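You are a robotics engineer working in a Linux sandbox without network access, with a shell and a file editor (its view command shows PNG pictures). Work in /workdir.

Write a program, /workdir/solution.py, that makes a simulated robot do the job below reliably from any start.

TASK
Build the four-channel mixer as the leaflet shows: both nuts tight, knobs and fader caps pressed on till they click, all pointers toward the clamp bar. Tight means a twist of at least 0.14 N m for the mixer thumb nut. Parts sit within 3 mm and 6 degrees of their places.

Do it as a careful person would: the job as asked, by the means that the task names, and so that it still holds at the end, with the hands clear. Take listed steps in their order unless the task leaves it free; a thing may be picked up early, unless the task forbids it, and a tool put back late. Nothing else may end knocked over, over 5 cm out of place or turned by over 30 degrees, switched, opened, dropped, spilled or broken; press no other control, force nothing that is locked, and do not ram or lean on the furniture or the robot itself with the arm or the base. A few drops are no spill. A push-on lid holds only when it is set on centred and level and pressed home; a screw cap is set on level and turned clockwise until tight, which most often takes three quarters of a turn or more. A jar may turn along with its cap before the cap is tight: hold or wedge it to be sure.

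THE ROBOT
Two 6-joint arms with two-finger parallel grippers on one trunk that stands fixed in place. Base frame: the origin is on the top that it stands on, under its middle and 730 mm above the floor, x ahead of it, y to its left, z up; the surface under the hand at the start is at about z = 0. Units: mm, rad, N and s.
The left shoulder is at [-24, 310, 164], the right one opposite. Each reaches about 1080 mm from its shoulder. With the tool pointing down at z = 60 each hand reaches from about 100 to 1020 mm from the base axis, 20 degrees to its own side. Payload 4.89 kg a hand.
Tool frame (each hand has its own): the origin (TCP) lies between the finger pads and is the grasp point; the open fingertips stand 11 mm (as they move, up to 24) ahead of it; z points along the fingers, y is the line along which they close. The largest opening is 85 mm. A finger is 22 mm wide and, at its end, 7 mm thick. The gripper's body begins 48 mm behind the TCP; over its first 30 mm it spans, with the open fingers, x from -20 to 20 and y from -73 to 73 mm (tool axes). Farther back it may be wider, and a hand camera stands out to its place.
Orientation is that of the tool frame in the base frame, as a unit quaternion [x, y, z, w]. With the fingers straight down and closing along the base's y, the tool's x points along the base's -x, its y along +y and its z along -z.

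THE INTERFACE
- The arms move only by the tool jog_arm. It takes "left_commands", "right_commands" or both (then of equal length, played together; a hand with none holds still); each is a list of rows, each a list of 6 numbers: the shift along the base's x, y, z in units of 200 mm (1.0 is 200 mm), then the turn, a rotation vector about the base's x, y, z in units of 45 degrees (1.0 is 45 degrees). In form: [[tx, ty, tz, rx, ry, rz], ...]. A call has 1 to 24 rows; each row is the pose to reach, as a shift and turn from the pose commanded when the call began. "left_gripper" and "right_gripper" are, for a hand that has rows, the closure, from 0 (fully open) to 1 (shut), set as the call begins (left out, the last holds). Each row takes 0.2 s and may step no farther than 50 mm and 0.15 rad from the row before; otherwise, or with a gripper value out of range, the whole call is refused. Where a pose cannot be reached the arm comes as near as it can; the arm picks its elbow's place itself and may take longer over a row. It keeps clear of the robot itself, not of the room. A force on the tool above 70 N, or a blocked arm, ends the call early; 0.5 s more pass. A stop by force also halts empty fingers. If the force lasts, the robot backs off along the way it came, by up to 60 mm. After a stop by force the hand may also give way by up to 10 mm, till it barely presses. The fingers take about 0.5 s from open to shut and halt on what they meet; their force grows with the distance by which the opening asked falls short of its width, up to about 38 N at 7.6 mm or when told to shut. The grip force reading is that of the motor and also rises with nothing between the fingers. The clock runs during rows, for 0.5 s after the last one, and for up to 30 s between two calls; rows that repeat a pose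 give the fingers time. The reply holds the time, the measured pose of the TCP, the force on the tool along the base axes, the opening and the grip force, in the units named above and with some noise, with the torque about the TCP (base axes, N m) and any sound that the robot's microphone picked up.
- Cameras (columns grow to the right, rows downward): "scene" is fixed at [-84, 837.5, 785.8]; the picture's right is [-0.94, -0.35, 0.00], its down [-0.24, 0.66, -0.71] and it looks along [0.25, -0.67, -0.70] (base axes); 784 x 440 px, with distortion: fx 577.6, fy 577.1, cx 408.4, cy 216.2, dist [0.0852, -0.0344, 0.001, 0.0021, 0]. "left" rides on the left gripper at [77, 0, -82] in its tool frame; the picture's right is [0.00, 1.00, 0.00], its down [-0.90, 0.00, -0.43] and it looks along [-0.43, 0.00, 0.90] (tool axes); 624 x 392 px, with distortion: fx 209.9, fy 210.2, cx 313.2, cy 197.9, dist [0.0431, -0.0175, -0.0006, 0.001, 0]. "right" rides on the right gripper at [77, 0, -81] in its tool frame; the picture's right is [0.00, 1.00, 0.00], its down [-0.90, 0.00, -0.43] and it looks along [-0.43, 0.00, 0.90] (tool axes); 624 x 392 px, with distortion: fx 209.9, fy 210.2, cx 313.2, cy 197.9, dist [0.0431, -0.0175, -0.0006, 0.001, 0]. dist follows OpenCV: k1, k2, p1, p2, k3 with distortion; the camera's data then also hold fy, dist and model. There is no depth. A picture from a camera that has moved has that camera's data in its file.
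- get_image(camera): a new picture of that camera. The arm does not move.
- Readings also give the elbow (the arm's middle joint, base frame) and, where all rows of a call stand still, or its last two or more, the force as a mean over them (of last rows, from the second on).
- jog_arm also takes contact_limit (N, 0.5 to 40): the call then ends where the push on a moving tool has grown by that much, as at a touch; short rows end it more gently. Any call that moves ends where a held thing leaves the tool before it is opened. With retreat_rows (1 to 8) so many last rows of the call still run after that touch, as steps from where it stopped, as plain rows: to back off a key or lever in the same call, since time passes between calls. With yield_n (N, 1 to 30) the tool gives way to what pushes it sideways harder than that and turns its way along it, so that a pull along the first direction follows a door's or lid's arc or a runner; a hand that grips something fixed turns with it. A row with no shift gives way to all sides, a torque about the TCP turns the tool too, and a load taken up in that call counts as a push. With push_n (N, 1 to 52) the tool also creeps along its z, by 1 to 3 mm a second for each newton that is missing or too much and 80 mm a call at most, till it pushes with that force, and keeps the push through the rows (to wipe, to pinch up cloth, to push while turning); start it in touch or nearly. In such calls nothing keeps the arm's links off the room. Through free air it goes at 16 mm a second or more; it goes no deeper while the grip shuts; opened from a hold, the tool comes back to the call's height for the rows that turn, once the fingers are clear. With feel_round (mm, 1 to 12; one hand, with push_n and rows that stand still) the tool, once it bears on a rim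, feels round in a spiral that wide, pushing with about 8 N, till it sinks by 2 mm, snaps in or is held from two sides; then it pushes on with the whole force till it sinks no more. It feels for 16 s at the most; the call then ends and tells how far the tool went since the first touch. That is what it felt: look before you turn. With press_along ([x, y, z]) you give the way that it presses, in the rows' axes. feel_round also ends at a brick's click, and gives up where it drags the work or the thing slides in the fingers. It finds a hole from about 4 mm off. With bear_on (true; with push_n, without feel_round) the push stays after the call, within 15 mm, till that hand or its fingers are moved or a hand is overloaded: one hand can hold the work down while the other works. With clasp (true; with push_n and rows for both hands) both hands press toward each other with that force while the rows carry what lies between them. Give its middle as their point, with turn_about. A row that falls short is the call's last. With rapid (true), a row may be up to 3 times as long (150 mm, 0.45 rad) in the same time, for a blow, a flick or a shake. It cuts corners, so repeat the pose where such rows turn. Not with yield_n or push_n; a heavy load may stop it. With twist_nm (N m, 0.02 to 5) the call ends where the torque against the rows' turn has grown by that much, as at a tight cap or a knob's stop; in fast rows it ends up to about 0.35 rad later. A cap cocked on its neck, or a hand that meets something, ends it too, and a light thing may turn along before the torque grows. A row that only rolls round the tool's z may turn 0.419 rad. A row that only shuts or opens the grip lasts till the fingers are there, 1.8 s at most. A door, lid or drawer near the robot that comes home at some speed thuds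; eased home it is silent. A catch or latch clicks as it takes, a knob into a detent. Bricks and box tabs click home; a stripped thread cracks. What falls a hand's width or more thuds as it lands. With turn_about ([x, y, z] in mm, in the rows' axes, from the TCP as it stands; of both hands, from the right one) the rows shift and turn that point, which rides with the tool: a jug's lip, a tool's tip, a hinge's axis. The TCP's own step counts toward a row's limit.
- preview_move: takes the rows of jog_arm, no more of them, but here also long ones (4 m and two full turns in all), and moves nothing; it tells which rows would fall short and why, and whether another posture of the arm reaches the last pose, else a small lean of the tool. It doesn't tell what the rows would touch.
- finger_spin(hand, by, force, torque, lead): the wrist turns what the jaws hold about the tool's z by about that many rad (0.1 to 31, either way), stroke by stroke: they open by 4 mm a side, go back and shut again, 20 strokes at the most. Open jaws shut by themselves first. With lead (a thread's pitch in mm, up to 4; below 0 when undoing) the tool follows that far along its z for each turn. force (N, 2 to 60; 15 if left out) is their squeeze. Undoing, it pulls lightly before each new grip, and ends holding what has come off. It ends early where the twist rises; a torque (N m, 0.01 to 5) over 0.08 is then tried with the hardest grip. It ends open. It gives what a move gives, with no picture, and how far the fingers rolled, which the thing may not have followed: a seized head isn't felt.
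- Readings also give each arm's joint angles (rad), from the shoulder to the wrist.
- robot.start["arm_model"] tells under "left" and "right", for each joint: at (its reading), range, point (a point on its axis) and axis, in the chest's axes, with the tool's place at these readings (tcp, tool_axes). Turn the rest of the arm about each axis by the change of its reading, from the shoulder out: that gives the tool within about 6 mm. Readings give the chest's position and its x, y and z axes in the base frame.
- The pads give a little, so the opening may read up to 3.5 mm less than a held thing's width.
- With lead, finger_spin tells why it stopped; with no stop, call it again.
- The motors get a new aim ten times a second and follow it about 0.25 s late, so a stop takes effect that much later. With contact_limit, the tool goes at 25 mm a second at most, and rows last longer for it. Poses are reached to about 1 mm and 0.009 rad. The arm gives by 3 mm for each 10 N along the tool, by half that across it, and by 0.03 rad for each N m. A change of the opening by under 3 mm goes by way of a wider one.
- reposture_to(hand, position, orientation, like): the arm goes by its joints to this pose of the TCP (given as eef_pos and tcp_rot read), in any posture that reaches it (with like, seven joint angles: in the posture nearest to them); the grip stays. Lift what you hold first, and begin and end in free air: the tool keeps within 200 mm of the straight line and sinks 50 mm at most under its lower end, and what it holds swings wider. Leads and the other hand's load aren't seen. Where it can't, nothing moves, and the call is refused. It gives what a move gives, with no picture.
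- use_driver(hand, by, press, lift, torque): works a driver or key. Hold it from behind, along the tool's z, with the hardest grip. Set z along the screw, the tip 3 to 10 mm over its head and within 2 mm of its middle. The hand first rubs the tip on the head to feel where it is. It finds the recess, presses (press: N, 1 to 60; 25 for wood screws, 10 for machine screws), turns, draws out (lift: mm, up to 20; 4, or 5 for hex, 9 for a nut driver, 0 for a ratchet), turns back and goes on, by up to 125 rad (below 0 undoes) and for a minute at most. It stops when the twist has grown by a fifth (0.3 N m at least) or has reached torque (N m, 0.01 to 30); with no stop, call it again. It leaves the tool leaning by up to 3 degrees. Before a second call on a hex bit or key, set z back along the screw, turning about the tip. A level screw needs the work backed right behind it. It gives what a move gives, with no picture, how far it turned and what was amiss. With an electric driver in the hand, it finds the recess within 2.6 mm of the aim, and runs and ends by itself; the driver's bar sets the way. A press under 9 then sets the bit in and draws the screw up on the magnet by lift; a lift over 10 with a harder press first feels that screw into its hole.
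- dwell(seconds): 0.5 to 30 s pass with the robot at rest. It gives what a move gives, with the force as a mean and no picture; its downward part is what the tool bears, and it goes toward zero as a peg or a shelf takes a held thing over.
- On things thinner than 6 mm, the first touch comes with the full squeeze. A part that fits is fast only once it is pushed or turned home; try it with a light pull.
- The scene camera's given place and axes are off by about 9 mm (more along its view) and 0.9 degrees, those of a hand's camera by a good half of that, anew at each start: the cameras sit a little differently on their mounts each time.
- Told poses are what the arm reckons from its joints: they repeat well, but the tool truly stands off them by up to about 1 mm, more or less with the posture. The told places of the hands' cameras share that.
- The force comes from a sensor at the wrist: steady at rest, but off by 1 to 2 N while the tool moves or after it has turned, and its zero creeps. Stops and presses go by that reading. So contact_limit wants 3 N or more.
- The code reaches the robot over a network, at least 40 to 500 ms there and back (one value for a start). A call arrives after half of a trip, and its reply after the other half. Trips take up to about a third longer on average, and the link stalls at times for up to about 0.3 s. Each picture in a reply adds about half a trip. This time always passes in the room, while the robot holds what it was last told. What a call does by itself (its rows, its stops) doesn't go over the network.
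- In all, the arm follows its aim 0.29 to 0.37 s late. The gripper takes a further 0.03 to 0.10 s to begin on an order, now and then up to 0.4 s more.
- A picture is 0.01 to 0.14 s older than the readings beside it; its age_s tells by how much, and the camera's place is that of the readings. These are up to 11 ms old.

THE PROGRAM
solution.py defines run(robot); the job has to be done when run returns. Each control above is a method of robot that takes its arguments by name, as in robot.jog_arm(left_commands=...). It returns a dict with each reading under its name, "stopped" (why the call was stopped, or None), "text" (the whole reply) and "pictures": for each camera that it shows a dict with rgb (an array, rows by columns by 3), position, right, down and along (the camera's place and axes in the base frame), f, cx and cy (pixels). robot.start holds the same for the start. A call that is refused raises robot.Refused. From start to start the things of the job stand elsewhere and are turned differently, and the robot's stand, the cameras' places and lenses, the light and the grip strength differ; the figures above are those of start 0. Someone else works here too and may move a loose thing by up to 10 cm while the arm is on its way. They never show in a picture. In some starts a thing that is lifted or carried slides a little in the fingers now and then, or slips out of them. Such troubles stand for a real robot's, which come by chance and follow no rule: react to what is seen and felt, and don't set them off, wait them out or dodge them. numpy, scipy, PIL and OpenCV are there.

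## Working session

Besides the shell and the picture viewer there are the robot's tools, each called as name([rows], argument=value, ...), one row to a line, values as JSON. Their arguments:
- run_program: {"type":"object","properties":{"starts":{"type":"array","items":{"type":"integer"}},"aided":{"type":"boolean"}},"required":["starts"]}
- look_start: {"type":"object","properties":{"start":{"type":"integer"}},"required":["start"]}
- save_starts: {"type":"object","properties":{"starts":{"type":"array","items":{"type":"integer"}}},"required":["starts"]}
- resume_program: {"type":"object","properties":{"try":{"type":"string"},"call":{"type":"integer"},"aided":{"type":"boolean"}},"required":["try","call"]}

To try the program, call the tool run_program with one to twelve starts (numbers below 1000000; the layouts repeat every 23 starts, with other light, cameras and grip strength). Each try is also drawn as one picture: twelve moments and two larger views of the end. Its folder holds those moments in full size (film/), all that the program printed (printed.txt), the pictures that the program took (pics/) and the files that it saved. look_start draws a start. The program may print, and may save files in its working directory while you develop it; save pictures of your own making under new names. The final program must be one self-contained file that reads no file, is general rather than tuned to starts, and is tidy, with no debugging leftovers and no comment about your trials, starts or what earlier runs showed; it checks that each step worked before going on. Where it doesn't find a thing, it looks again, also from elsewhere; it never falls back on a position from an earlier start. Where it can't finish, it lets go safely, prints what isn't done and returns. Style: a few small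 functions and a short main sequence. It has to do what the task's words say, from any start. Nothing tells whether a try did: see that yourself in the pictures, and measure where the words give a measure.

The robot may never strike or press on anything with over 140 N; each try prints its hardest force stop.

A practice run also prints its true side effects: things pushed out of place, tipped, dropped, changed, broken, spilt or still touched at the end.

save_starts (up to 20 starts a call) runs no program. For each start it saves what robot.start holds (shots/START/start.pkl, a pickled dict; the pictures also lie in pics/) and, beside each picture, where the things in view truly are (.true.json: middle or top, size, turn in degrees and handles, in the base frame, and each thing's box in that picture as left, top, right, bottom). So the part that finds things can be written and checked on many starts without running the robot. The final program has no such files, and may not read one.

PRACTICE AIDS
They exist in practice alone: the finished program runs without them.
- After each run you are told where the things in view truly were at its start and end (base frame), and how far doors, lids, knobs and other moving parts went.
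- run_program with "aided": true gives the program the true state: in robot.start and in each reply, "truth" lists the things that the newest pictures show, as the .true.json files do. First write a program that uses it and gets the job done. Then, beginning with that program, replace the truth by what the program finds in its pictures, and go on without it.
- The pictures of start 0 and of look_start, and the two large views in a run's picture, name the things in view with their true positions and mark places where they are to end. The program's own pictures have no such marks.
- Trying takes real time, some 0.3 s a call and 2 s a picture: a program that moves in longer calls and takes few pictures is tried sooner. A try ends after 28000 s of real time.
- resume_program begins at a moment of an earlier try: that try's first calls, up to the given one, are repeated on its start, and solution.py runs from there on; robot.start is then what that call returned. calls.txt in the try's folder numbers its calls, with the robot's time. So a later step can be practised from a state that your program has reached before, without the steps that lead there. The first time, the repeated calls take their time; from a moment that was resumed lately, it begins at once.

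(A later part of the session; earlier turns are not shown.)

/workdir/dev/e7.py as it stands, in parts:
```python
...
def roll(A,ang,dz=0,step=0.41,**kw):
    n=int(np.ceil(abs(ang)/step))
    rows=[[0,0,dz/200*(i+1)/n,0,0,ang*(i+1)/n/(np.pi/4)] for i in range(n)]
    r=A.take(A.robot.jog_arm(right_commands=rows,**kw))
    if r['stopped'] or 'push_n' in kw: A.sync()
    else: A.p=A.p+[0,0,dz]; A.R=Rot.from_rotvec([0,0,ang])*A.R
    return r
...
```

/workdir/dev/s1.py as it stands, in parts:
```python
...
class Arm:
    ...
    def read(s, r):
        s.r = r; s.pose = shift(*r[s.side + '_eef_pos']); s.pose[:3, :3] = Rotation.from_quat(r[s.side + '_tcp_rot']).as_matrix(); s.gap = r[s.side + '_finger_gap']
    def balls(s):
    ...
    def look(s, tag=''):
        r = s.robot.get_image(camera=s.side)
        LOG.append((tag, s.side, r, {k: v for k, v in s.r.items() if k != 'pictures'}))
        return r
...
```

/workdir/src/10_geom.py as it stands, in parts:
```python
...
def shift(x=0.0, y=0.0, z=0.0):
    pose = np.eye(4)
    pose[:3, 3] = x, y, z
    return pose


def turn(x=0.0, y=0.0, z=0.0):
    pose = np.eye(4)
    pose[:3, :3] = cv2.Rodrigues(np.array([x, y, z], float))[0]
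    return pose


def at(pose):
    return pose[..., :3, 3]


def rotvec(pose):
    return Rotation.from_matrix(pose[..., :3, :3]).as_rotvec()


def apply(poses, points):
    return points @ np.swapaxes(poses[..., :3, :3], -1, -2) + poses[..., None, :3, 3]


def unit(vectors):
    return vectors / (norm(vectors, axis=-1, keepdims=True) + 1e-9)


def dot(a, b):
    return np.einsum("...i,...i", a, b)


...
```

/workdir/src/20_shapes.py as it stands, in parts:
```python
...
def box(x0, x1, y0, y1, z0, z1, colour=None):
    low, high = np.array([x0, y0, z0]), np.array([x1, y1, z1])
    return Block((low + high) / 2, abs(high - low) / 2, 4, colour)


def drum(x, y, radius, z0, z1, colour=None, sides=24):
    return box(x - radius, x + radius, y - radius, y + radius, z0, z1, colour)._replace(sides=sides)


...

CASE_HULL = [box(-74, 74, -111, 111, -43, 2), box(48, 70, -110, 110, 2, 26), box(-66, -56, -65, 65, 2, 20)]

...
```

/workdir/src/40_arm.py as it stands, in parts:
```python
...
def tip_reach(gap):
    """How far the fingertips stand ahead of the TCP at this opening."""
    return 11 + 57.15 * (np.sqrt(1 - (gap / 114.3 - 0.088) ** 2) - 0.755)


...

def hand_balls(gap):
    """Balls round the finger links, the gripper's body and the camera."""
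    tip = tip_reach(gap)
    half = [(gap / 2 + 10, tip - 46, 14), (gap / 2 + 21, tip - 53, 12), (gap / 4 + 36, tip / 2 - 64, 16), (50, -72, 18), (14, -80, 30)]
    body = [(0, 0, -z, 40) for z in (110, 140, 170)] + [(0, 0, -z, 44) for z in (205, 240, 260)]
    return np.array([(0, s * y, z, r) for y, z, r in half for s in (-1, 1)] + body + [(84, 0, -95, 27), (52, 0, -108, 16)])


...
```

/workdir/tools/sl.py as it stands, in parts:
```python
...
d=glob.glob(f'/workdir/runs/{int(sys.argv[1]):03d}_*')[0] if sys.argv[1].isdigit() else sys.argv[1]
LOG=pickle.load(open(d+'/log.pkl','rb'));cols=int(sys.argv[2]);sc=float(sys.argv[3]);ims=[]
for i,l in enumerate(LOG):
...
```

View /workdir/view/a.png

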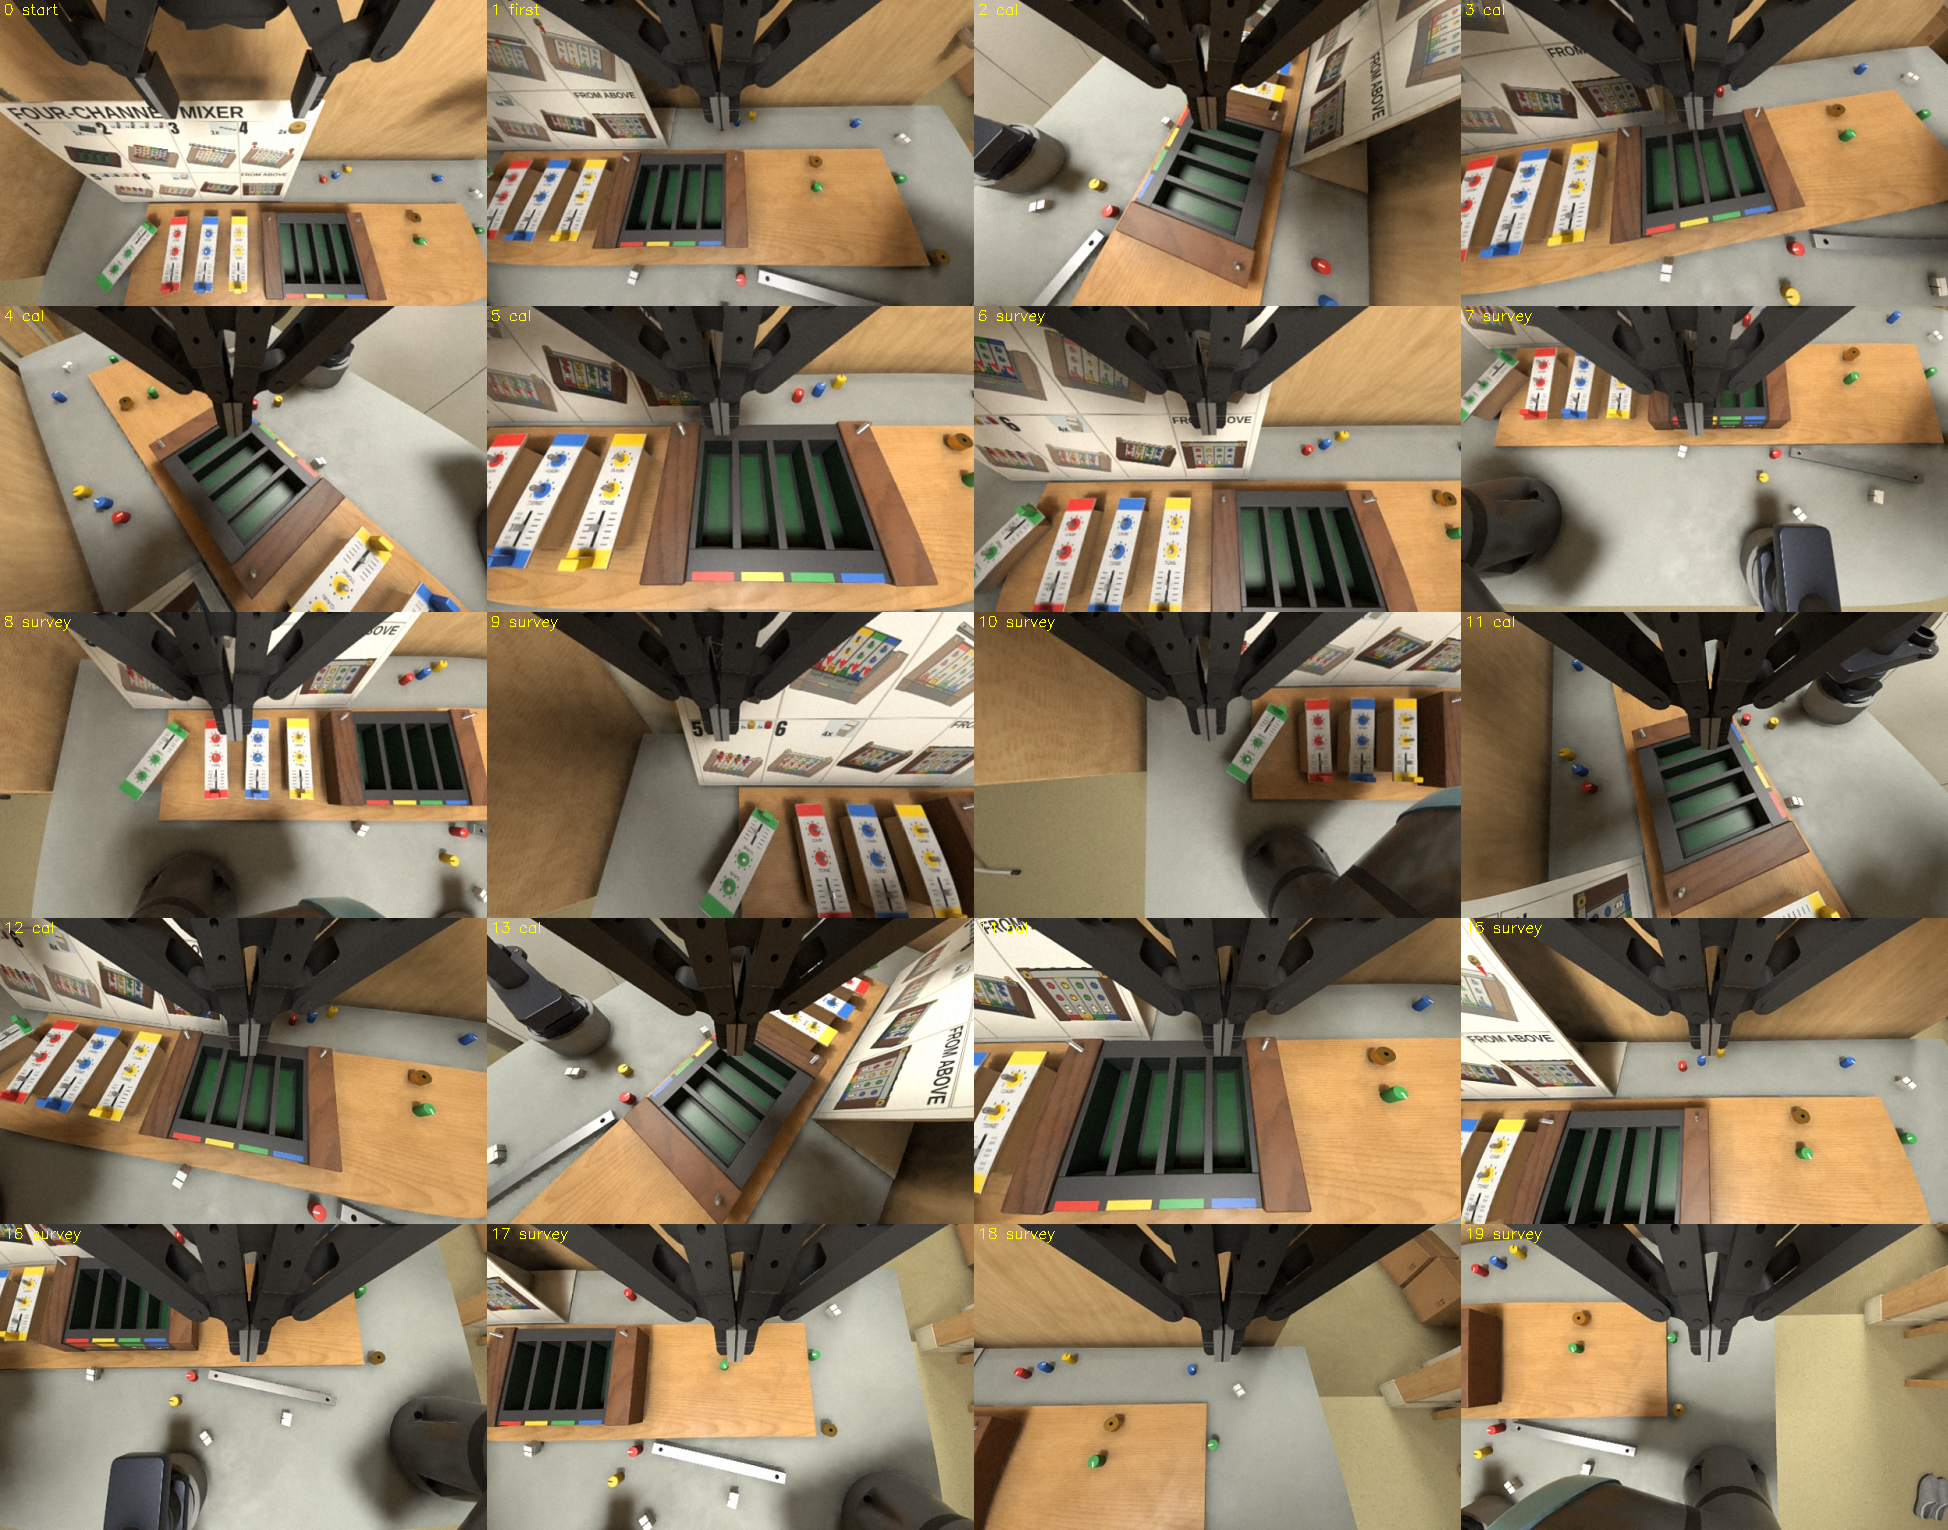

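View /workdir/view/b.png

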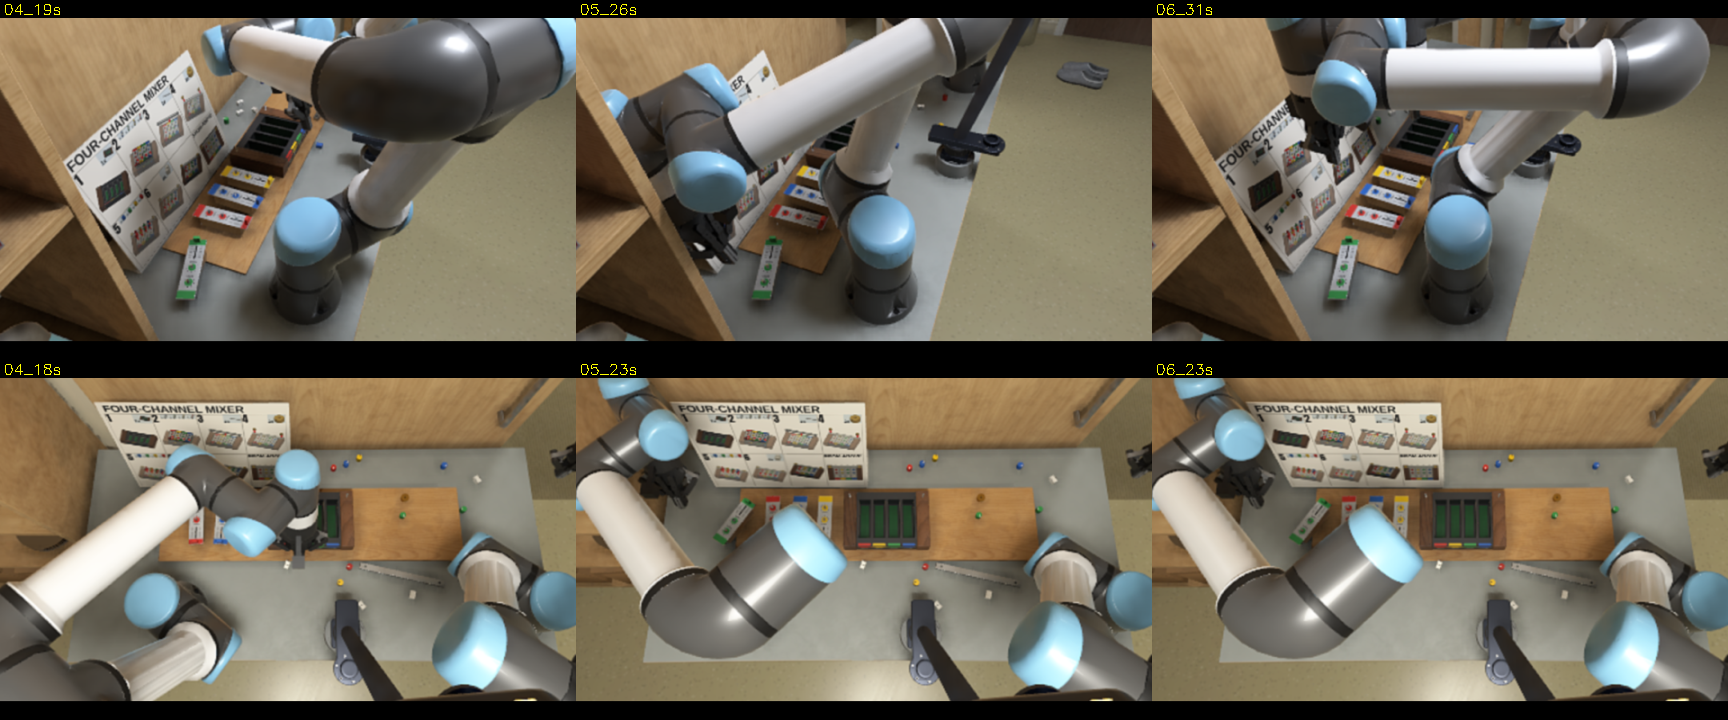

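```bash
cd /workdir && python3 - <<'E'
import re
s=open('src/20_shapes.py').read()
s=s.replace('''CASE_HULL = [''','''def outline(block):
    """Corners of a block's ground plan, anticlockwise, about its centre."""
    angles = (np.arange(block.sides) + 0.5) * 2 * pi / block.sides
    return np.c_[np.cos(angles), np.sin(angles), 0 * angles] * block.half * (2 ** 0.5 if block.sides == 4 else 1)


def block_edges(block):
    """Each edge as: start, end, the normals of its two faces, the way out of the block."""
    ring, up = block.centre + outline(block), np.array([0, 0, 1.0])
    rise = block.half * up
    walls = unit(np.cross(np.roll(ring, -1, 0) - ring, up))
    for a, b, wall, before in zip(ring, np.roll(ring, -1, 0), walls, np.roll(walls, 1, 0)):
        if block.half[2] == 0:
            facing = up if block.centre[2] >= 0 else -up
            yield a, b, facing, facing, wall
        else:
            yield a + rise, b + rise, up, wall, wall + up
            yield a - rise, b - rise, -up, wall, wall - up
            yield a - rise, a + rise, before, wall, wall + before


class Shape:
    """Blocks, and points along their edges for matching against pictures."""

    def __init__(self, blocks, spacing):
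        self.blocks = blocks
        self.solids = [b for b in blocks if b.half[2] > 0]
        self.corners = np.vstack([b.centre + outline(b) + [0, 0, s * b.half[2]] for b in self.solids for s in (-1, 1)])
        rows = []
        for block in (b for b in blocks if b.colour):
            for a, b, *rest in block_edges(block):
                count = max(1, round(norm(b - a) / spacing))
                rows += [(a + (b - a) * (i + 0.5) / count, (b - a) / count, *rest, TINTS[block.colour]) for i in range(count)]
        self.points, self.steps, self.face_a, self.face_b, self.outward, self.tints = np.array(rows).transpose(1, 0, 2)
        self.smooth = abs(dot(self.face_a, self.face_b) - 0.85) < 0.14

    def showing(self, eyes):
        """Which edge points face these eyes, and which of them bound their block in the picture."""
        a, b = (eyes @ face.T > dot(face, self.points) for face in (self.face_a, self.face_b))
        return (a ^ b) | (a & ~self.smooth), (a ^ b) | (dot(self.face_a, self.face_b) > 0.99)


def hidden(blocks, eye, points):
    """Which points lie behind one of the blocks."""
    covered = np.zeros(len(points), bool)
    rays = eye - points + 1e-9
    for block in blocks:
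        start, half = points - block.centre, block.half * (0.97 if block.sides > 4 else 1) - 0.1
        ends = np.stack([(-half - start) / rays, (half - start) / rays])
        enter, leave = ends.min(0), ends.max(0)
        if block.sides > 4:
            a, b = dot(rays[:, :2], rays[:, :2]), dot(rays[:, :2], start[:, :2])
            root = np.sqrt(np.maximum(b * b - a * (dot(start[:, :2], start[:, :2]) - half[0] ** 2), 0))
            enter[:, :2], leave[:, :2] = ((-b - root) / a)[:, None], ((root - b) / a)[:, None]
        covered |= np.maximum(enter.max(1), 0) < np.minimum(leave.min(1), 1)
    return covered


# How each colour differs from what lies round it, as weights on the logarithms of red, green and blue.
TINTS = {"red": (1, -1, 0), "yellow": (0, 1, -1), "green": (-1, 1, 0), "blue": (-1, 0, 1), "brass": (0, 1, -1),
         "white": (0, 0, 1), "dark": (-0.4, -0.4, -0.2), "any": (0, 0, 0)}
CHANNELS = {"red": 57, "yellow": 19, "green": -19, "blue": -57}
STUDS = [(59, -97), (59, 97)]
SHAFTS, FADER, DECK = (32, -1), -36, 52

# The case, from the middle of its deck; x points to the back.
CASE_FRAME = ([box(-74, 74, -77.5, 77.5, -43, 0)] + [box(-74, 74, s * 77.5, s * 111, -43, 2, "any") for s in (-1, 1)]
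              + [box(-74, -68, y - 16, y + 16, 0, 0, colour) for colour, y in CHANNELS.items()])
SLOTS = {colour: box(-52.5, 52.5, y - 15.5, y + 15.5, 0, 0, "any") for colour, y in CHANNELS.items()}


def strip_blocks(colour):
    """A channel strip, from the middle of its face."""
    return ([box(-67, 67, -18.5, 18.5, -2, 0, "any"), box(-52, 52, -15, 15, -34, -2, "any"), box(-65, -57, -7, 7, 0, 18, colour),
             box(-67, -53, -18.5, 18.5, 0, 0, colour), box(49.5, 67, -18.5, 18.5, 0, 0, colour), box(-51.5, -21, -1.4, 1.4, 0, 0, "dark"),
             box(FADER - 3, FADER + 3, -1, 1, 0, 9)]
            + [block for x in SHAFTS for block in (drum(x, 0, 8, 0, 0, colour, 16), drum(x, 0, 3, 0, 10))])


def knob_blocks(colour):
    return [drum(0, 0, 8, -8.5, 8.5, colour), box(1, 8, -0.9, 0.9, 8.5, 8.5, "dark" if colour == "yellow" else "white"),
            drum(0, 0, 6, -8.5, -8.5, "dark")]


BAR = [box(-110, 110, -8, 8, -5, 5, "any")] + [drum(x, 0, 3.5, z, z, "dark", 12) for x in (-97, 97) for z in (-5, 5)]
NUT = [drum(0, 0, 11, -7, 7, "brass")] + [drum(0, 0, 2.7, z, z, "dark", 12) for z in (-7, 7)]
CAP = [box(-10, 10, -6, 6, -7, 7, "any"), box(-0.8, 0.8, -6, 6, 7, 7, "dark")]
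CASE_HULL = [''')
open('src/20_shapes.py','w').write(s)
E
cat > src/30_vision.py <<'E'

# ---------------------------------------------------------------- vision

def nudge(change):
    return shift(*change[:3]) @ turn(*change[3:6])


class View:
    """One picture of a hand camera."""

    def __init__(self, picture, mount, tool, gap):
        self.told = shift(*picture["position"])
        self.told[:3, :3] = Rotation.from_matrix(np.c_[picture["right"], picture["down"], picture["along"]]).as_matrix()
        self.lens = np.array([[picture["f"], 0, picture["cx"]], [0, picture["fy"], picture["cy"]], [0, 0, 1]])
        self.distortion = np.array(picture["dist"], float)
        self.rgb = cv2.GaussianBlur(np.float32(picture["rgb"]), (0, 0), 0.6)
        self.tool, self.gap = tool, gap
        self.correct(mount)

    def correct(self, mount):
        """Applies the camera's mounting error and masks the fingers."""
        self.pose = self.told @ mount
        self.free = np.ones(self.rgb.shape[:2], np.float32)
        for corners in finger_hulls(self.gap):
            cv2.fillConvexPoly(self.free, cv2.convexHull(np.int32(self.pixels(apply(inv(self.pose) @ self.tool, corners), 9))), 0)

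    def pixels(self, points, limit=3.6):
        """Where points in the camera's frame show."""
        k1, k2, p1, p2, _ = self.distortion
        a, b = np.moveaxis(points[..., :2] / np.maximum(points[..., 2:], 1), -1, 0)
        r = np.minimum(a * a + b * b, 3.6)
        grow = 1 + k1 * r + k2 * r * r
        u, v = a * grow + 2 * p1 * a * b + p2 * (r + 2 * a * a), b * grow + p1 * (r + 2 * b * b) + 2 * p2 * a * b
        return np.stack([u * self.lens[0, 0] + self.lens[0, 2], v * self.lens[1, 1] + self.lens[1, 2]], -1)

    def rays(self, pixels):
        flat = cv2.undistortPoints(np.float64(pixels).reshape(-1, 1, 2), self.lens, self.distortion)[:, 0]
        return unit(np.c_[flat, np.ones(len(flat))] @ self.pose[:3, :3].T)

    def match(self, shape, relative, reach, covers=()):
        """Pairs the visible edge points with the picture's edges within reach (pixels) across them."""
        eye = at(inv(relative))
        keep, bounding = shape.showing(eye)
        keep &= sample(self.free, self.pixels(apply(relative, shape.points))[None])[0] > 0.99
        keep[keep] = ~hidden(shape.solids + list(covers), eye, shape.points[keep])
        if keep.sum() < 4:
            return None
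        points = shape.points[keep]
        here, ahead, outside = self.pixels(apply(relative, points + 0.1 * np.stack([0 * points, shape.steps[keep], shape.outward[keep]])))
        along = unit(ahead - here)
        across = along[:, ::-1] * [1, -1]
        across *= np.sign(dot(across, outside - here))[:, None]
        offsets = np.arange(-reach - 1.5, reach + 1.6, 0.5)
        line = here[:, None] + offsets[:, None] * across[:, None]
        left, middle, right = (sample(self.rgb, line + s * along[:, None]) for s in (-0.7, 0, 0.7))
        profile = (left + middle + right) / 3
        slope = norm(profile[:, 2:] - profile[:, :-2], axis=2)
        before, peak, after = slope[:, 1:-3], slope[:, 2:-2], slope[:, 3:-1]
        drop = dot(np.log((profile[:, :-6] + 8) / (profile[:, 6:] + 8)), (shape.tints * bounding[:, None])[keep][:, None])
        askew = norm(right - left, axis=2)[:, 3:-3]
        strength = peak ** 2 / (peak ** 2 + askew ** 2 + (2 + 0.025 * norm(profile[:, 3:-3], axis=2)) ** 2)
        strength *= (peak > before) & (peak >= after) & (drop >= 0)
        pick = np.arange(len(points)), (strength * np.exp(-(offsets[3:-3] / reach) ** 2)).argmax(1)
        offset = (offsets[3:-3] + np.clip(0.25 * (after - before) / (abs(2 * peak - before - after) + 1e-6), -0.25, 0.25))[pick]
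        return Match(points, here + offset[:, None] * across, across, strength[pick], 10 * norm(ahead - here, axis=1), offset, keep)


Match = namedtuple("Match", "points found across strength length offset keep")


def sample(image, pixels):
    return cv2.remap(image, np.float32(pixels), None, cv2.INTER_LINEAR)


def adjust(shape, views, relative, spread, reaches, change=None):
    """The change, expected to be within spread, with which relative(view, change) lays the shape on the pictures' edges."""
    spread = np.array(spread, float)
    change = np.zeros(len(spread)) if change is None else change
    for reach in reaches:
        pairs = [(view, match) for view in views if (match := view.match(shape, relative(view, change), reach))]
        if not pairs:
            break

        def misses(trial):
            return np.concatenate([dot(m.found - v.pixels(apply(relative(v, trial), m.points)), m.across) for v, m in pairs])

        miss, step = misses(change), 0 * change
        slopes = np.array([miss - misses(change + small) for small in np.eye(len(change)) * 1e-4]).T / 1e-4
        trust = np.concatenate([m.strength * np.minimum(m.length, 3) for _, m in pairs])
        for scale in (reach, reach / 2, reach / 4):
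            weighted = slopes.T * trust / (1 + ((miss - slopes @ step) / scale) ** 2)
            step = np.linalg.solve(weighted @ slopes + np.diag(spread ** -2), weighted @ miss - change / spread ** 2)
        change = change + step
    return change


def agreement(shape, pose, views):
    """The share of the shape's visible edges that the pictures show, and their length in pixels."""
    matches = [match for view in views if (match := view.match(shape, inv(view.pose) @ pose, 2))]
    length = sum(m.length.sum() for m in matches)
    return sum((m.length * m.strength * np.exp(-(m.offset / 1.3) ** 2)).sum() for m in matches) / (length + 20), length

E
python3 - <<'E'
s=open('/workdir/src/40_arm.py').read()
s=s.replace('''def hand_balls(gap):''','''def finger_hulls(gap):
    """Corner points of the pads and of the finger links, which hide what is behind them from the hand's camera."""
    tip, inner = tip_reach(gap), gap / 2
    pad = [(11.5, inner - 0.5, tip + 1), (11.5, inner + 9, tip + 1), (11.5, inner - 0.5, tip - 40), (11.5, inner + 15, tip - 25)]
    link = [(21, inner + 1, tip - 38), (21, inner + 15, tip - 37), (15, inner + 32, tip - 45), (12, 72, -62), (21, 6, -62)]
    return [np.array([(a * x, side * y, z) for x, y, z in part for a in (-1, 1)]) for part in (pad, link) for side in (-1, 1)]


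def hand_balls(gap):''')
open('/workdir/src/40_arm.py','w').write(s)
E
cat > tools/lib.py <<'E'
import sys,glob,pickle,time,re
import numpy as np,cv2
np.set_printoptions(precision=2,suppress=True,linewidth=200)
_src=''.join(open(f).read() for f in sorted(glob.glob('/workdir/src/*.py')))
open('/tmp/built.py','w').write(_src)
exec(compile(_src,'/tmp/built.py','exec'))
def load(d):
    if not d.startswith(('runs','/')): d='runs/'+d
    return pickle.load(open('/workdir/'+d+'/log.pkl','rb'))
def toolpose(r,side):
    p=shift(*r[side+'_eef_pos']);p[:3,:3]=Rotation.from_quat(r[side+'_tcp_rot']).as_matrix();return p
def mkview(l,mount=np.eye(4)):
    v=View(l[2]['pictures'][l[1]],mount,toolpose(l[3],l[1]),l[3][l[1]+'_finger_gap']);v.raw=l[2]['pictures'][l[1]]['rgb'];v.side=l[1];v.tag=l[0];v.truth=l[2].get('truth',[]);return v
def draw(view,items,ctr=None,half=None,sc=2,text='',gamma=0.8,mask=False):
    raw=getattr(view,'raw',None)
    if raw is None: raw=np.uint8(view.rgb)
    if ctr is None: c=np.array([311.5,195.5]);hw=np.array([312,196])
    else: c=view.pixels(apply(inv(view.pose),np.array([ctr],float)))[0];hw=np.array([half,half])
    M=np.array([[-sc,0,(c[0]+hw[0])*sc],[0,-sc,(c[1]+hw[1])*sc]]);size=tuple(int(k) for k in 2*hw*sc)
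    im=cv2.warpAffine(raw,M,size,flags=cv2.INTER_CUBIC);im=(255*(im/255)**gamma).astype('u1')
    if mask: im[cv2.Canny(np.uint8(cv2.warpAffine(view.free,M,size)*255),50,100)>0]=(255,0,255)
    for shape,pose in items:
        m=view.match(shape,inv(view.pose)@pose,2)
        if not m: continue
        for q,s,o in zip((m.found-m.offset[:,None]*m.across)@M[:,:2].T+M[:,2],m.strength,m.offset):
            cv2.circle(im,(int(round(q[0])),int(round(q[1]))),1 if sc>1.5 else 0,(0,255,255) if s>0.3 and abs(o)<1 else (255,0,255),-1)
    cv2.putText(im,text,(3,12),0,0.42,(0,0,0),3);cv2.putText(im,text,(3,12),0,0.42,(255,255,0),1)
    return im
def tile(ims,cols,out='/workdir/view/a.png'):
    ims=list(ims)
    while len(ims)%cols: ims.append(np.zeros_like(ims[0]))
    cv2.imwrite(out,np.vstack([np.hstack(ims[i:i+cols]) for i in range(0,len(ims),cols)])[:,:,::-1])
CY={s:32 for s in range(23)};CY.update({5:-18,16:-18,6:-68,14:-68,21:-68,8:-118,9:82})
E
cat > /tmp/t.py <<'E'
exec(open('/workdir/tools/lib.py').read())
CASE=Shape(CASE_FRAME+list(SLOTS.values()),4)
ims=[]
for s in (9,0,8,21):
    L=load(f'012_start{s}')
    for side in ('left','right'):
        V=[mkview(l) for l in L if l[0]=='cal' and l[1]==side];P=shift(293,CY[s],52);t=time.time()
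        c=adjust(CASE,V,lambda v,c:inv(v.told@nudge(c[6:]))@P@nudge(c),[9,9,.2,.002,.002,.1,4,4,4,.01,.01,.01],(10,8,5,3,2,2,2))
        for v in V: v.correct(nudge(c[6:]))
        print(s,side,c[:3],np.degrees(c[3:6]),c[6:9],np.degrees(c[9:]),[round(agreement(CASE,P@nudge(c),[v])[0],2) for v in V],time.time()-t)
        if s==9 or s==21: ims+=[draw(V[k],[(CASE,P@nudge(c))],sc=1.55,mask=True) for k in ((0,3) if side=='left' else (1,))]
tile(ims,2)
E
python3 /tmp/t.py
```

```text
9 left [ 1.17 -0.1  -0.01] [ 0.05 -0.12  0.41] [-7.86 -2.73 -7.19] [-0.66  1.12 -0.16] [np.float64(0.74), np.float64(0.75), np.float64(0.74), np.float64(0.72)] 0.38350462913513184
9 right [-0.2   1.11  0.  ] [-0.57  0.25  0.58] [-4.5   0.56 -0.15] [-1.5   1.79  0.69] [np.float64(0.76), np.float64(0.32), np.float64(0.58), np.float64(0.33)] 0.2637600898742676
0 left [-0.46 -0.34 -0.01] [-0.2  -0.01 -0.26] [-2.72  3.57 -0.35] [ 0.1   0.11 -0.18] [np.float64(0.78), np.float64(0.79), np.float64(0.71), np.float64(0.77)] 0.5259716510772705
0 right [ 0.29 -0.18  0.01] [-0.34 -0.01 -0.06] [-1.53  0.42  3.08] [-0.75  0.09  0.18] [np.float64(0.73), np.float64(0.77), np.float64(0.75), np.float64(0.69)] 0.6682226657867432
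8 left [-0.56  0.09  0.02] [-0.63  0.02 -4.72] [ 3.54  9.91 13.03] [ 2.23 -1.7   4.27] [np.float64(0.5), np.float64(0.53), np.float64(0.49), np.float64(0.26)] 0.507951021194458
8 right [ 0.71  0.14 -0.  ] [-0.1  -0.04 -0.32] [-1.21  0.05 -3.32] [-0.46  0.32 -0.04] [np.float64(0.75), np.float64(0.72), np.float64(0.7), np.float64(0.67)] 0.5161924362182617
21 left [0.81 0.18 0.02] [ 0.08 -0.12 -0.  ] [ 2.79 -1.33  6.41] [-0.41  0.5  -0.46] [np.float64(0.71), np.float64(0.74), np.float64(0.69), np.float64(0.7)] 0.31157875061035156
21 right [ 0.69 -0.41 -0.01] [-0.3 -0.1  0.1] [-2.88  0.17 -5.63] [-0.25  0.19 -0.03] [np.float64(0.75), np.float64(0.71), np.float64(0.71), np.float64(0.67)] 0.19890356063842773
```

View /workdir/view/a.png

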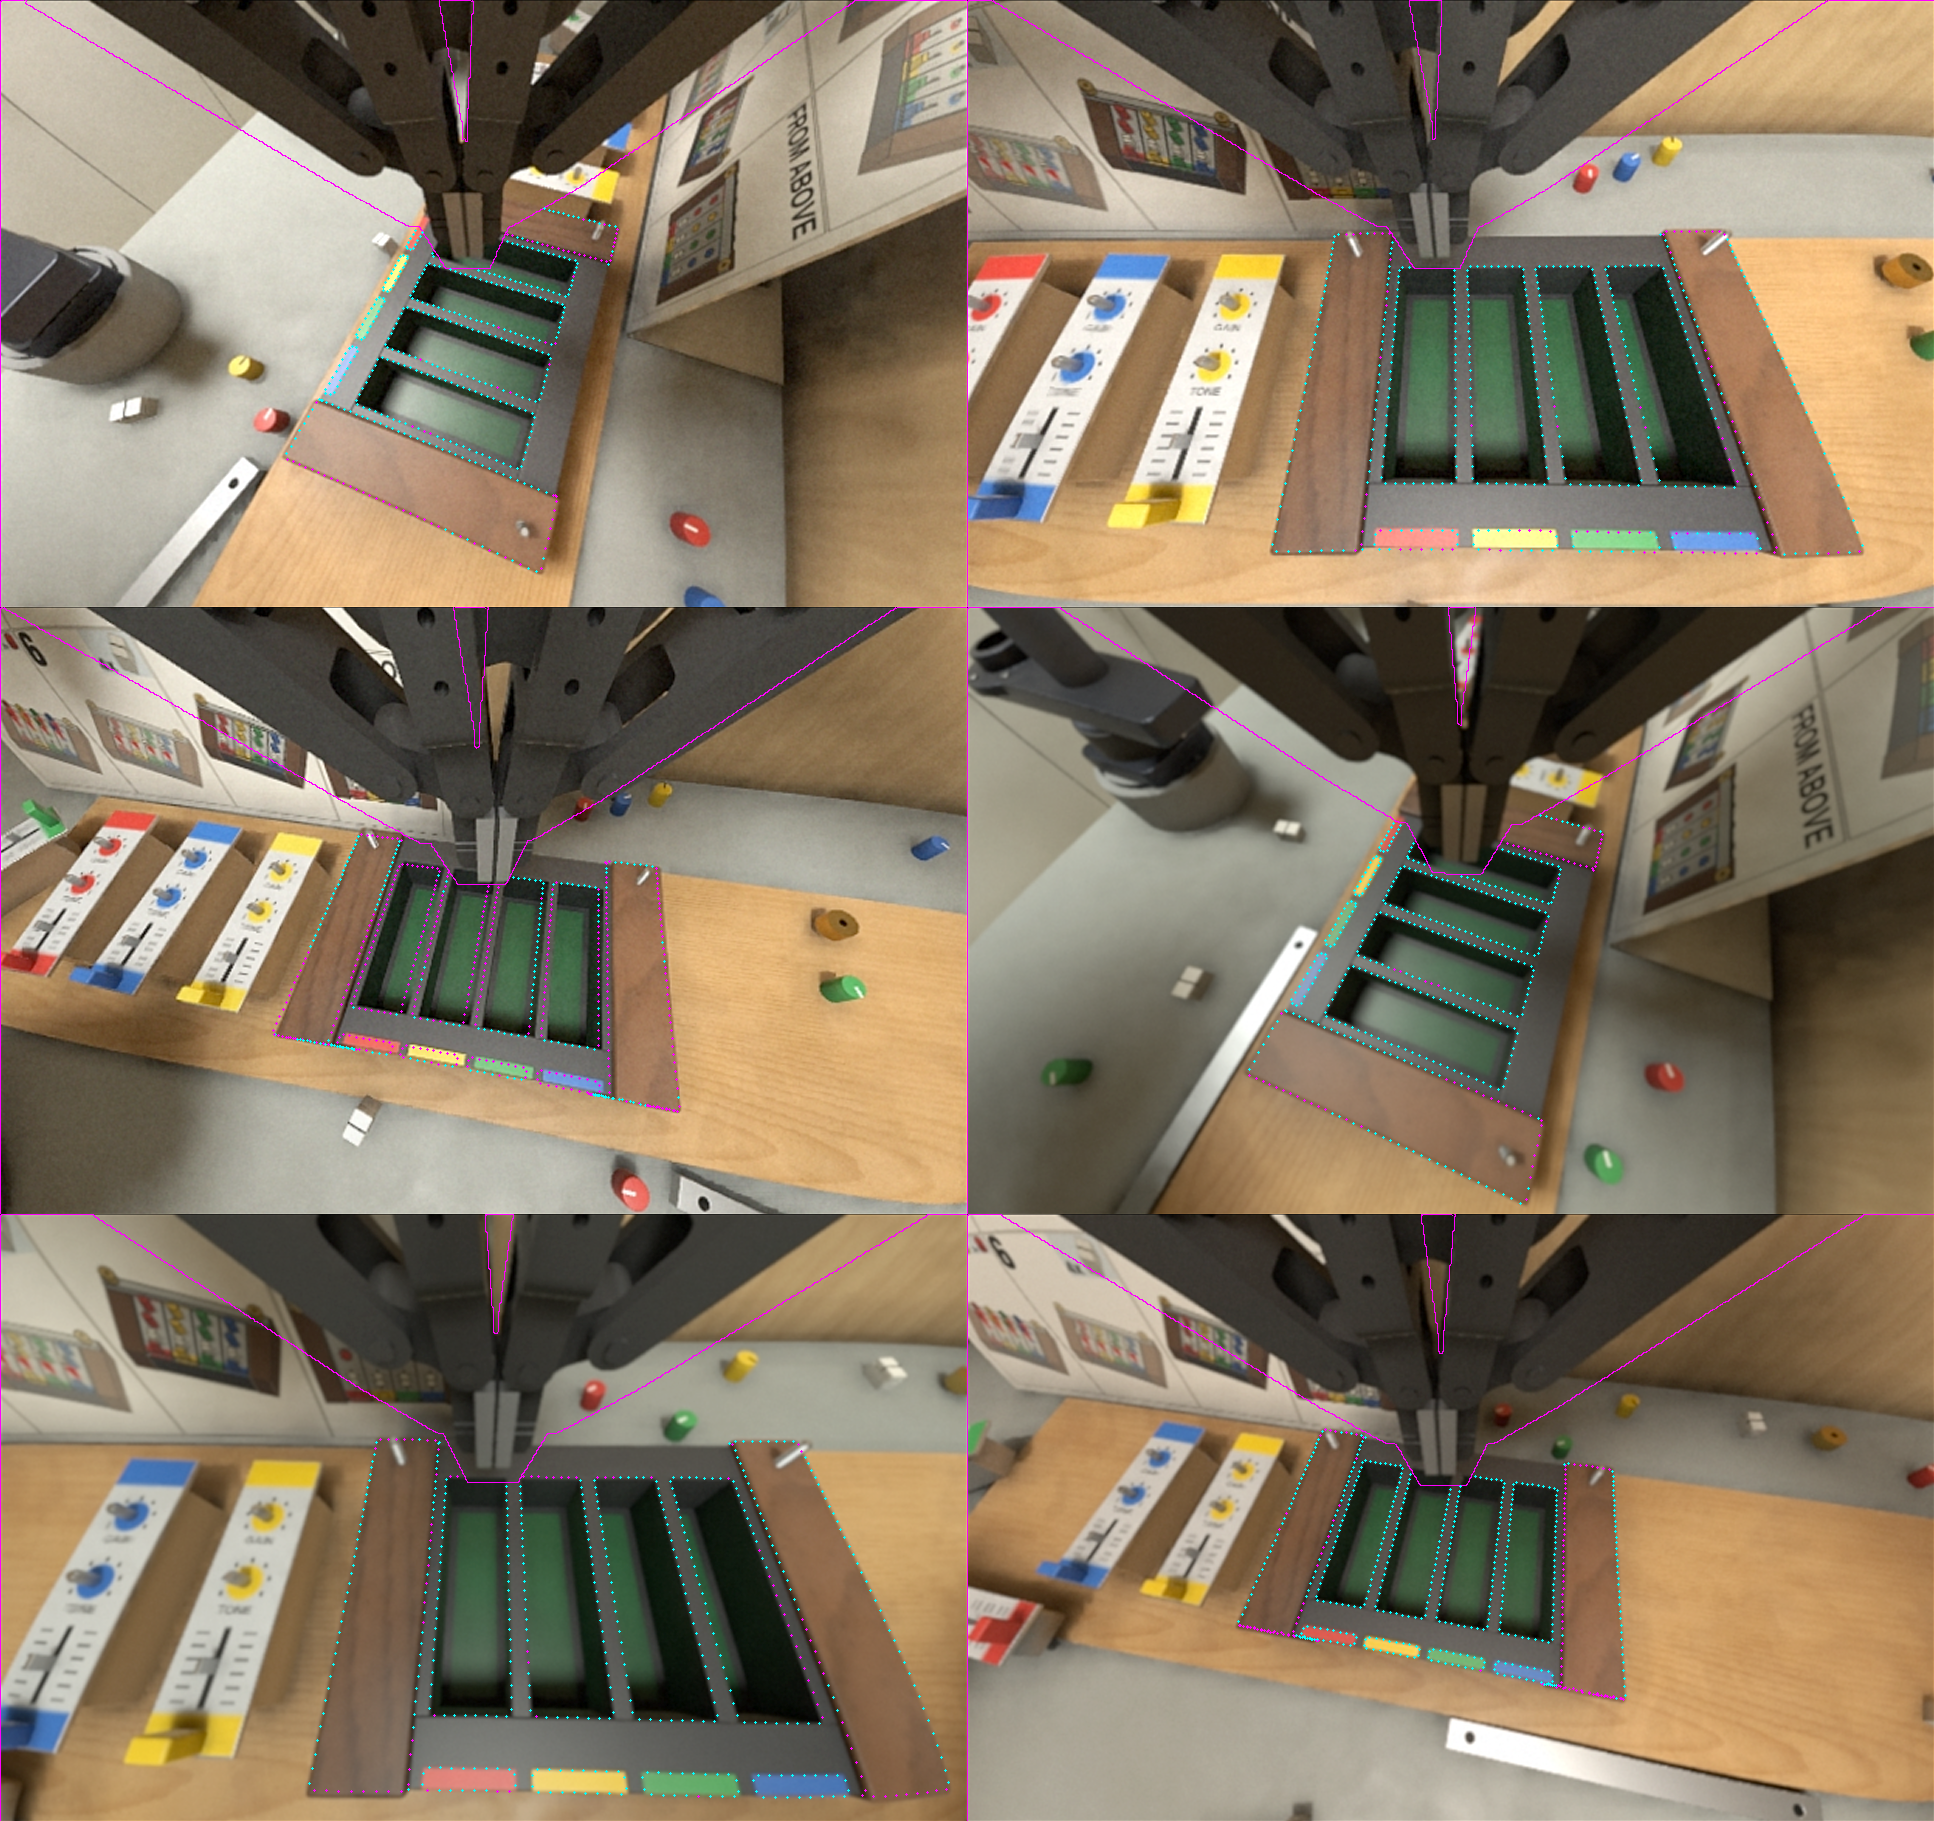

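```bash
cd /workdir && sed -i 's/y + 15.5, 0, 0, "any")/y + 15.5, 0, 0, "dark")/' src/20_shapes.py && cat >> tools/lib.py <<'E'
def calib(s,L,side,shape=None):
    CASE=shape or Shape(CASE_FRAME+list(SLOTS.values()),4)
    V=[mkview(l) for l in L if l[0]=='cal' and l[1]==side];P=shift(293,CY[s%23],52)
    c=adjust(CASE,V,lambda v,c:inv(v.told@nudge(c[6:]))@P@nudge(c),[3,3,.01,.0001,.0001,.001,1,1,1,.001,.001,.001],(14,12,10,8,5))
    c=adjust(CASE,V,lambda v,c:inv(v.told@nudge(c[6:]))@P@nudge(c),[9,9,.01,.001,.001,.1,4,4,4,.01,.01,.01],(5,3,2,2,2),c)
    for v in V: v.correct(nudge(c[6:]))
    return P@nudge(c),nudge(c[6:]),V,c
E
cat > /tmp/t.py <<'E'
exec(open('/workdir/tools/lib.py').read())
CASE=Shape(CASE_FRAME+list(SLOTS.values()),4)
from collections import defaultdict
D=defaultdict(list)
for s in (9,0,8,21):
    L=load(f'012_start{s}')
    for side in ('left','right'):
        P,M,V,c=calib(s,L,side)
        print(s,side,c[:3],np.degrees(c[3:6]),c[6:9],np.degrees(c[9:]),np.array([agreement(CASE,P,[v])[0] for v in V]))
        for v in V:
            d=adjust(CASE,[v],lambda v,c:inv(v.pose)@P@nudge(c),[3,3,3,.01,.01,.01],(2,2,2));T=inv(v.tool)@v.told
            print('      ',d[:3],np.degrees(d[3:]),' told',at(T),np.degrees(rotvec(T)))
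            rel=inv(v.pose)@P@nudge(d);m=v.match(CASE,rel,2)
            o=CASE.outward[m.keep]*[1,1,0];g=dot(v.pixels(apply(rel,m.points+o))-v.pixels(apply(rel,m.points)),m.across);gz=dot(v.pixels(apply(rel,m.points+[0,0,1]))-v.pixels(apply(rel,m.points)),m.across)
            for p,oo,gg,z,of,st,tn in zip(m.points,o,g,gz,m.offset,m.strength,CASE.tints[m.keep]):
                if st>0.5 and abs(norm(oo)-1)<.01:
                    k=int(abs(oo[1])>.5);D[('xy'[k],round(p[k],1),round(p[2]),int(round(oo[k])))].append((of/gg*oo[k],z/gg*oo[k]))
for k in sorted(D):
    a=np.array(D[k])
    if len(a)>30: print(k[0],float(k[1]),k[2],k[3],len(a),'med %.2f'%np.median(a[:,0]),'sd %.2f'%a[:,0].std(),np.polyfit(a[:,1],a[:,0],1)[::-1])
E
python3 /tmp/t.py
```

```text
9 left [ 1.2  -0.08 -0.  ] [ 0.05 -0.05  0.33] [-7.83 -2.31 -7.16] [-0.56  1.1  -0.07] [0.72 0.75 0.71 0.73]
       [-0.08 -0.39  0.72] [-0.26 -0.5  -0.1 ]  told [ 76.75  -0.2  -82.15] [-19.92 -20.07  88.5 ]
       [-0.03 -0.2   0.21] [-0.05  0.34  0.01]  told [ 76.6    0.29 -81.79] [-20.04 -20.03  88.43]
       [-0.15  0.25  0.74] [ 0.15 -0.42  0.08]  told [ 77.31  -0.05 -82.  ] [-20.01 -20.01  88.49]
       [ 0.2   0.09 -0.22] [-0.12 -0.31  0.08]  told [ 76.31   0.37 -81.86] [-19.99 -19.93  88.44]
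9 right [ 1.03 -0.24 -0.  ] [-0.11 -0.11 -0.06] [5.09 6.53 0.34] [-0.06 -0.1   0.4 ] [0.79 0.78 0.75 0.69]
       [0.13 0.05 0.23] [ 0.37 -0.31  0.06]  told [ 77.38   0.17 -81.02] [-20.06 -20.05  88.31]
       [0.02 0.01 0.1 ] [-0.18 -0.6  -0.05]  told [ 76.96   0.32 -81.07] [-20.03 -20.    88.39]
       [-0.52  0.24 -0.44] [-0.97 -0.11  0.19]  told [ 76.57   0.   -81.  ] [-19.94 -20.04  88.4 ]
       [-0.06  0.03 -0.17] [ 0.06 -0.33 -0.05]  told [ 76.54   0.21 -81.15] [-19.93 -20.    88.4 ]
0 left [-0.43 -0.28 -0.  ] [-0.11 -0.   -0.28] [-2.8   3.65 -0.21] [ 0.12  0.13 -0.15] [0.77 0.79 0.68 0.76]
       [-0.11 -0.08 -0.35] [-0.09  0.19 -0.12]  told [ 77.4    0.63 -82.02] [-20.01 -19.98  88.51]
       [-0.06 -0.03  0.58] [ 0.21  0.03 -0.01]  told [ 77.36  -0.71 -81.89] [-19.97 -19.96  88.3 ]
       [0.15 0.57 1.06] [ 0.46 -0.71  0.06]  told [ 76.16   0.22 -81.76] [-19.91 -19.94  88.33]
       [-0.03 -0.25 -0.58] [-0.24 -0.15  0.18]  told [ 77.16  -0.42 -81.85] [-19.98 -19.97  88.29]
0 right [ 0.27 -0.19  0.  ] [-0.21  0.   -0.13] [-1.58  0.31  3.11] [-0.77  0.1   0.24] [0.7  0.77 0.71 0.68]
       [-0.15 -0.1  -0.46] [-0.3   0.41 -0.2 ]  told [ 76.56  -0.01 -81.14] [-19.87 -20.04  88.27]
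       [0.   0.06 0.11] [-0.   -0.12  0.05]  told [ 77.31  -0.05 -81.12] [-19.96 -20.03  88.24]
       [ 0.04  0.03 -0.11] [-0.18  0.45  0.13]  told [ 76.88   0.19 -81.37] [-20.02 -19.95  88.34]
       [-0.07  0.05 -0.25] [-0.28 -0.32 -0.02]  told [ 76.96  -0.18 -80.95] [-19.97 -20.03  88.35]
8 left [0.55 0.23 0.  ] [-0.03 -0.04 -0.1 ] [-1.46  0.72 16.48] [-0.18  0.22 -0.02] [0.75 0.74 0.73 0.72]
       [-0.19 -0.12 -0.02] [-0.12 -0.33 -0.19]  told [ 76.51  -0.53 -82.31] [-19.93 -20.    88.44]
       [ 0.03 -0.14  0.57] [ 0.12 -0.56  0.04]  told [ 76.7    0.05 -82.16] [-20.13 -19.92  88.31]
       [-0.05  0.09  0.42] [ 0.18 -0.44 -0.04]  told [ 77.54   0.11 -82.04] [-19.99 -20.03  88.29]
       [-0.04 -0.03 -0.53] [-0.32 -0.3   0.21]  told [ 75.83  -0.02 -81.7 ] [-20.08 -19.99  88.46]
8 right [ 0.73  0.11 -0.  ] [-0.07  0.   -0.31] [-1.26  0.16 -3.34] [-0.44  0.33 -0.06] [0.74 0.72 0.66 0.67]
       [-0.51  0.05 -0.2 ] [ 0.07 -0.66  0.11]  told [ 76.92   0.51 -80.96] [-19.86 -19.89  88.37]
       [ 0.23 -0.04  0.08] [0.03 0.1  0.  ]  told [ 76.5   -0.02 -81.05] [-19.99 -19.98  88.4 ]
       [-0.33  0.12 -0.43] [-1.18  0.    0.23]  told [ 77.21  -0.1  -81.04] [-19.98 -20.04  88.44]
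       [-0.13  0.12 -0.23] [-0.07 -0.27 -0.04]  told [ 77.02   0.27 -81.09] [-20.11 -20.04  88.38]
21 left [0.85 0.21 0.  ] [ 0.03 -0.04 -0.03] [ 2.9  -1.09  6.45] [-0.35  0.47 -0.44] [0.7  0.74 0.67 0.7 ]
       [-0.25 -0.12  0.08] [-0.06 -0.67 -0.18]  told [ 76.81  -1.02 -82.03] [-19.97 -19.96  88.3 ]
       [ 0.08 -0.01  0.09] [-0.02 -0.01 -0.01]  told [ 76.18   0.36 -81.98] [-20.01 -19.92  88.36]
       [-0.35  0.08  0.33] [ 0.2  -0.37 -0.08]  told [ 77.54   0.54 -82.  ] [-19.97 -20.05  88.44]
       [-0.12 -0.04 -0.44] [-0.21 -0.29  0.16]  told [ 76.06   0.02 -81.85] [-20.04 -20.04  88.34]
21 right [ 0.75 -0.47 -0.  ] [-0.15 -0.04  0.08] [-3.12  0.39 -5.55] [-0.19  0.24  0.01] [0.74 0.71 0.67 0.67]
       [-0.14  0.09  0.24] [ 0.21 -0.46  0.1 ]  told [ 77.04   0.55 -80.81] [-20.03 -20.07  88.36]
       [0.08 0.03 0.25] [-0.18  0.2  -0.07]  told [ 77.1    0.   -81.05] [-20.   -20.07  88.32]
       [-0.25  0.18 -0.35] [-1.13  0.01  0.18]  told [ 77.04  -0.06 -81.01] [-19.99 -20.05  88.26]
       [-0.12  0.07 -0.23] [ 0.05 -0.32 -0.1 ]  told [ 76.64   0.05 -80.75] [-20.04 -19.97  88.27]
x -74.0 -43 -1 57 med -0.98 sd 0.99 [ -0.46 -11.44]
x -74.0 0 -1 886 med 0.25 sd 0.39 [0.37 0.52]
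x -74.0 2 -1 192 med -0.68 sd 0.69 [-0.28  1.14]
x -68.0 0 1 918 med 0.06 sd 0.17 [ 0.06 -0.01]
x -52.5 0 -1 894 med -0.17 sd 0.20 [-0.23 -0.42]
x 52.5 0 1 852 med -0.41 sd 0.48 [-0.13 -1.04]
x 74.0 2 1 396 med 1.08 sd 0.68 [ 1.06 -0.11]
y -111.0 2 -1 926 med -0.14 sd 0.29 [-0.19  0.01]
y -77.5 2 1 1003 med -0.73 sd 0.75 [0.15 1.24]
y -73.0 0 -1 45 med -0.06 sd 0.20 [0.   0.18]
y -72.5 0 -1 727 med 0.34 sd 0.30 [ 0.02 -0.69]
y -41.5 0 1 745 med 0.22 sd 0.30 [0.27 0.12]
y -41.0 0 1 52 med 0.14 sd 0.26 [0.25 0.51]
y -35.0 0 -1 55 med -0.12 sd 0.27 [-0.1   0.46]
y -34.5 0 -1 721 med 0.14 sd 0.38 [-0.11 -0.71]
y -3.5 0 1 744 med 0.08 sd 0.31 [ 0.11 -0.19]
y -3.0 0 1 62 med 0.09 sd 0.29 [0.17 0.65]
y 3.0 0 -1 62 med -0.25 sd 0.24 [-0.23  0.61]
y 3.5 0 -1 753 med -0.06 sd 0.37 [-0.13 -0.43]
y 34.5 0 1 725 med -0.00 sd 0.34 [ 0.12 -0.47]
y 35.0 0 1 58 med 0.19 sd 0.33 [0.17 0.72]
y 41.0 0 -1 57 med -0.24 sd 0.25 [-0.27  0.51]
y 41.5 0 -1 759 med -0.14 sd 0.29 [-0.16  0.17]
y 72.5 0 1 727 med -0.06 sd 0.36 [ 0.03 -0.15]
y 73.0 0 1 51 med 0.15 sd 0.30 [0.04 0.53]
y 77.5 2 -1 1051 med -0.45 sd 0.77 [-0.35  0.39]
y 111.0 -43 1 37 med -0.25 sd 0.53 [ 11602.65 287090.46]
y 111.0 2 1 893 med 0.36 sd 0.63 [0.16 0.42]
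```

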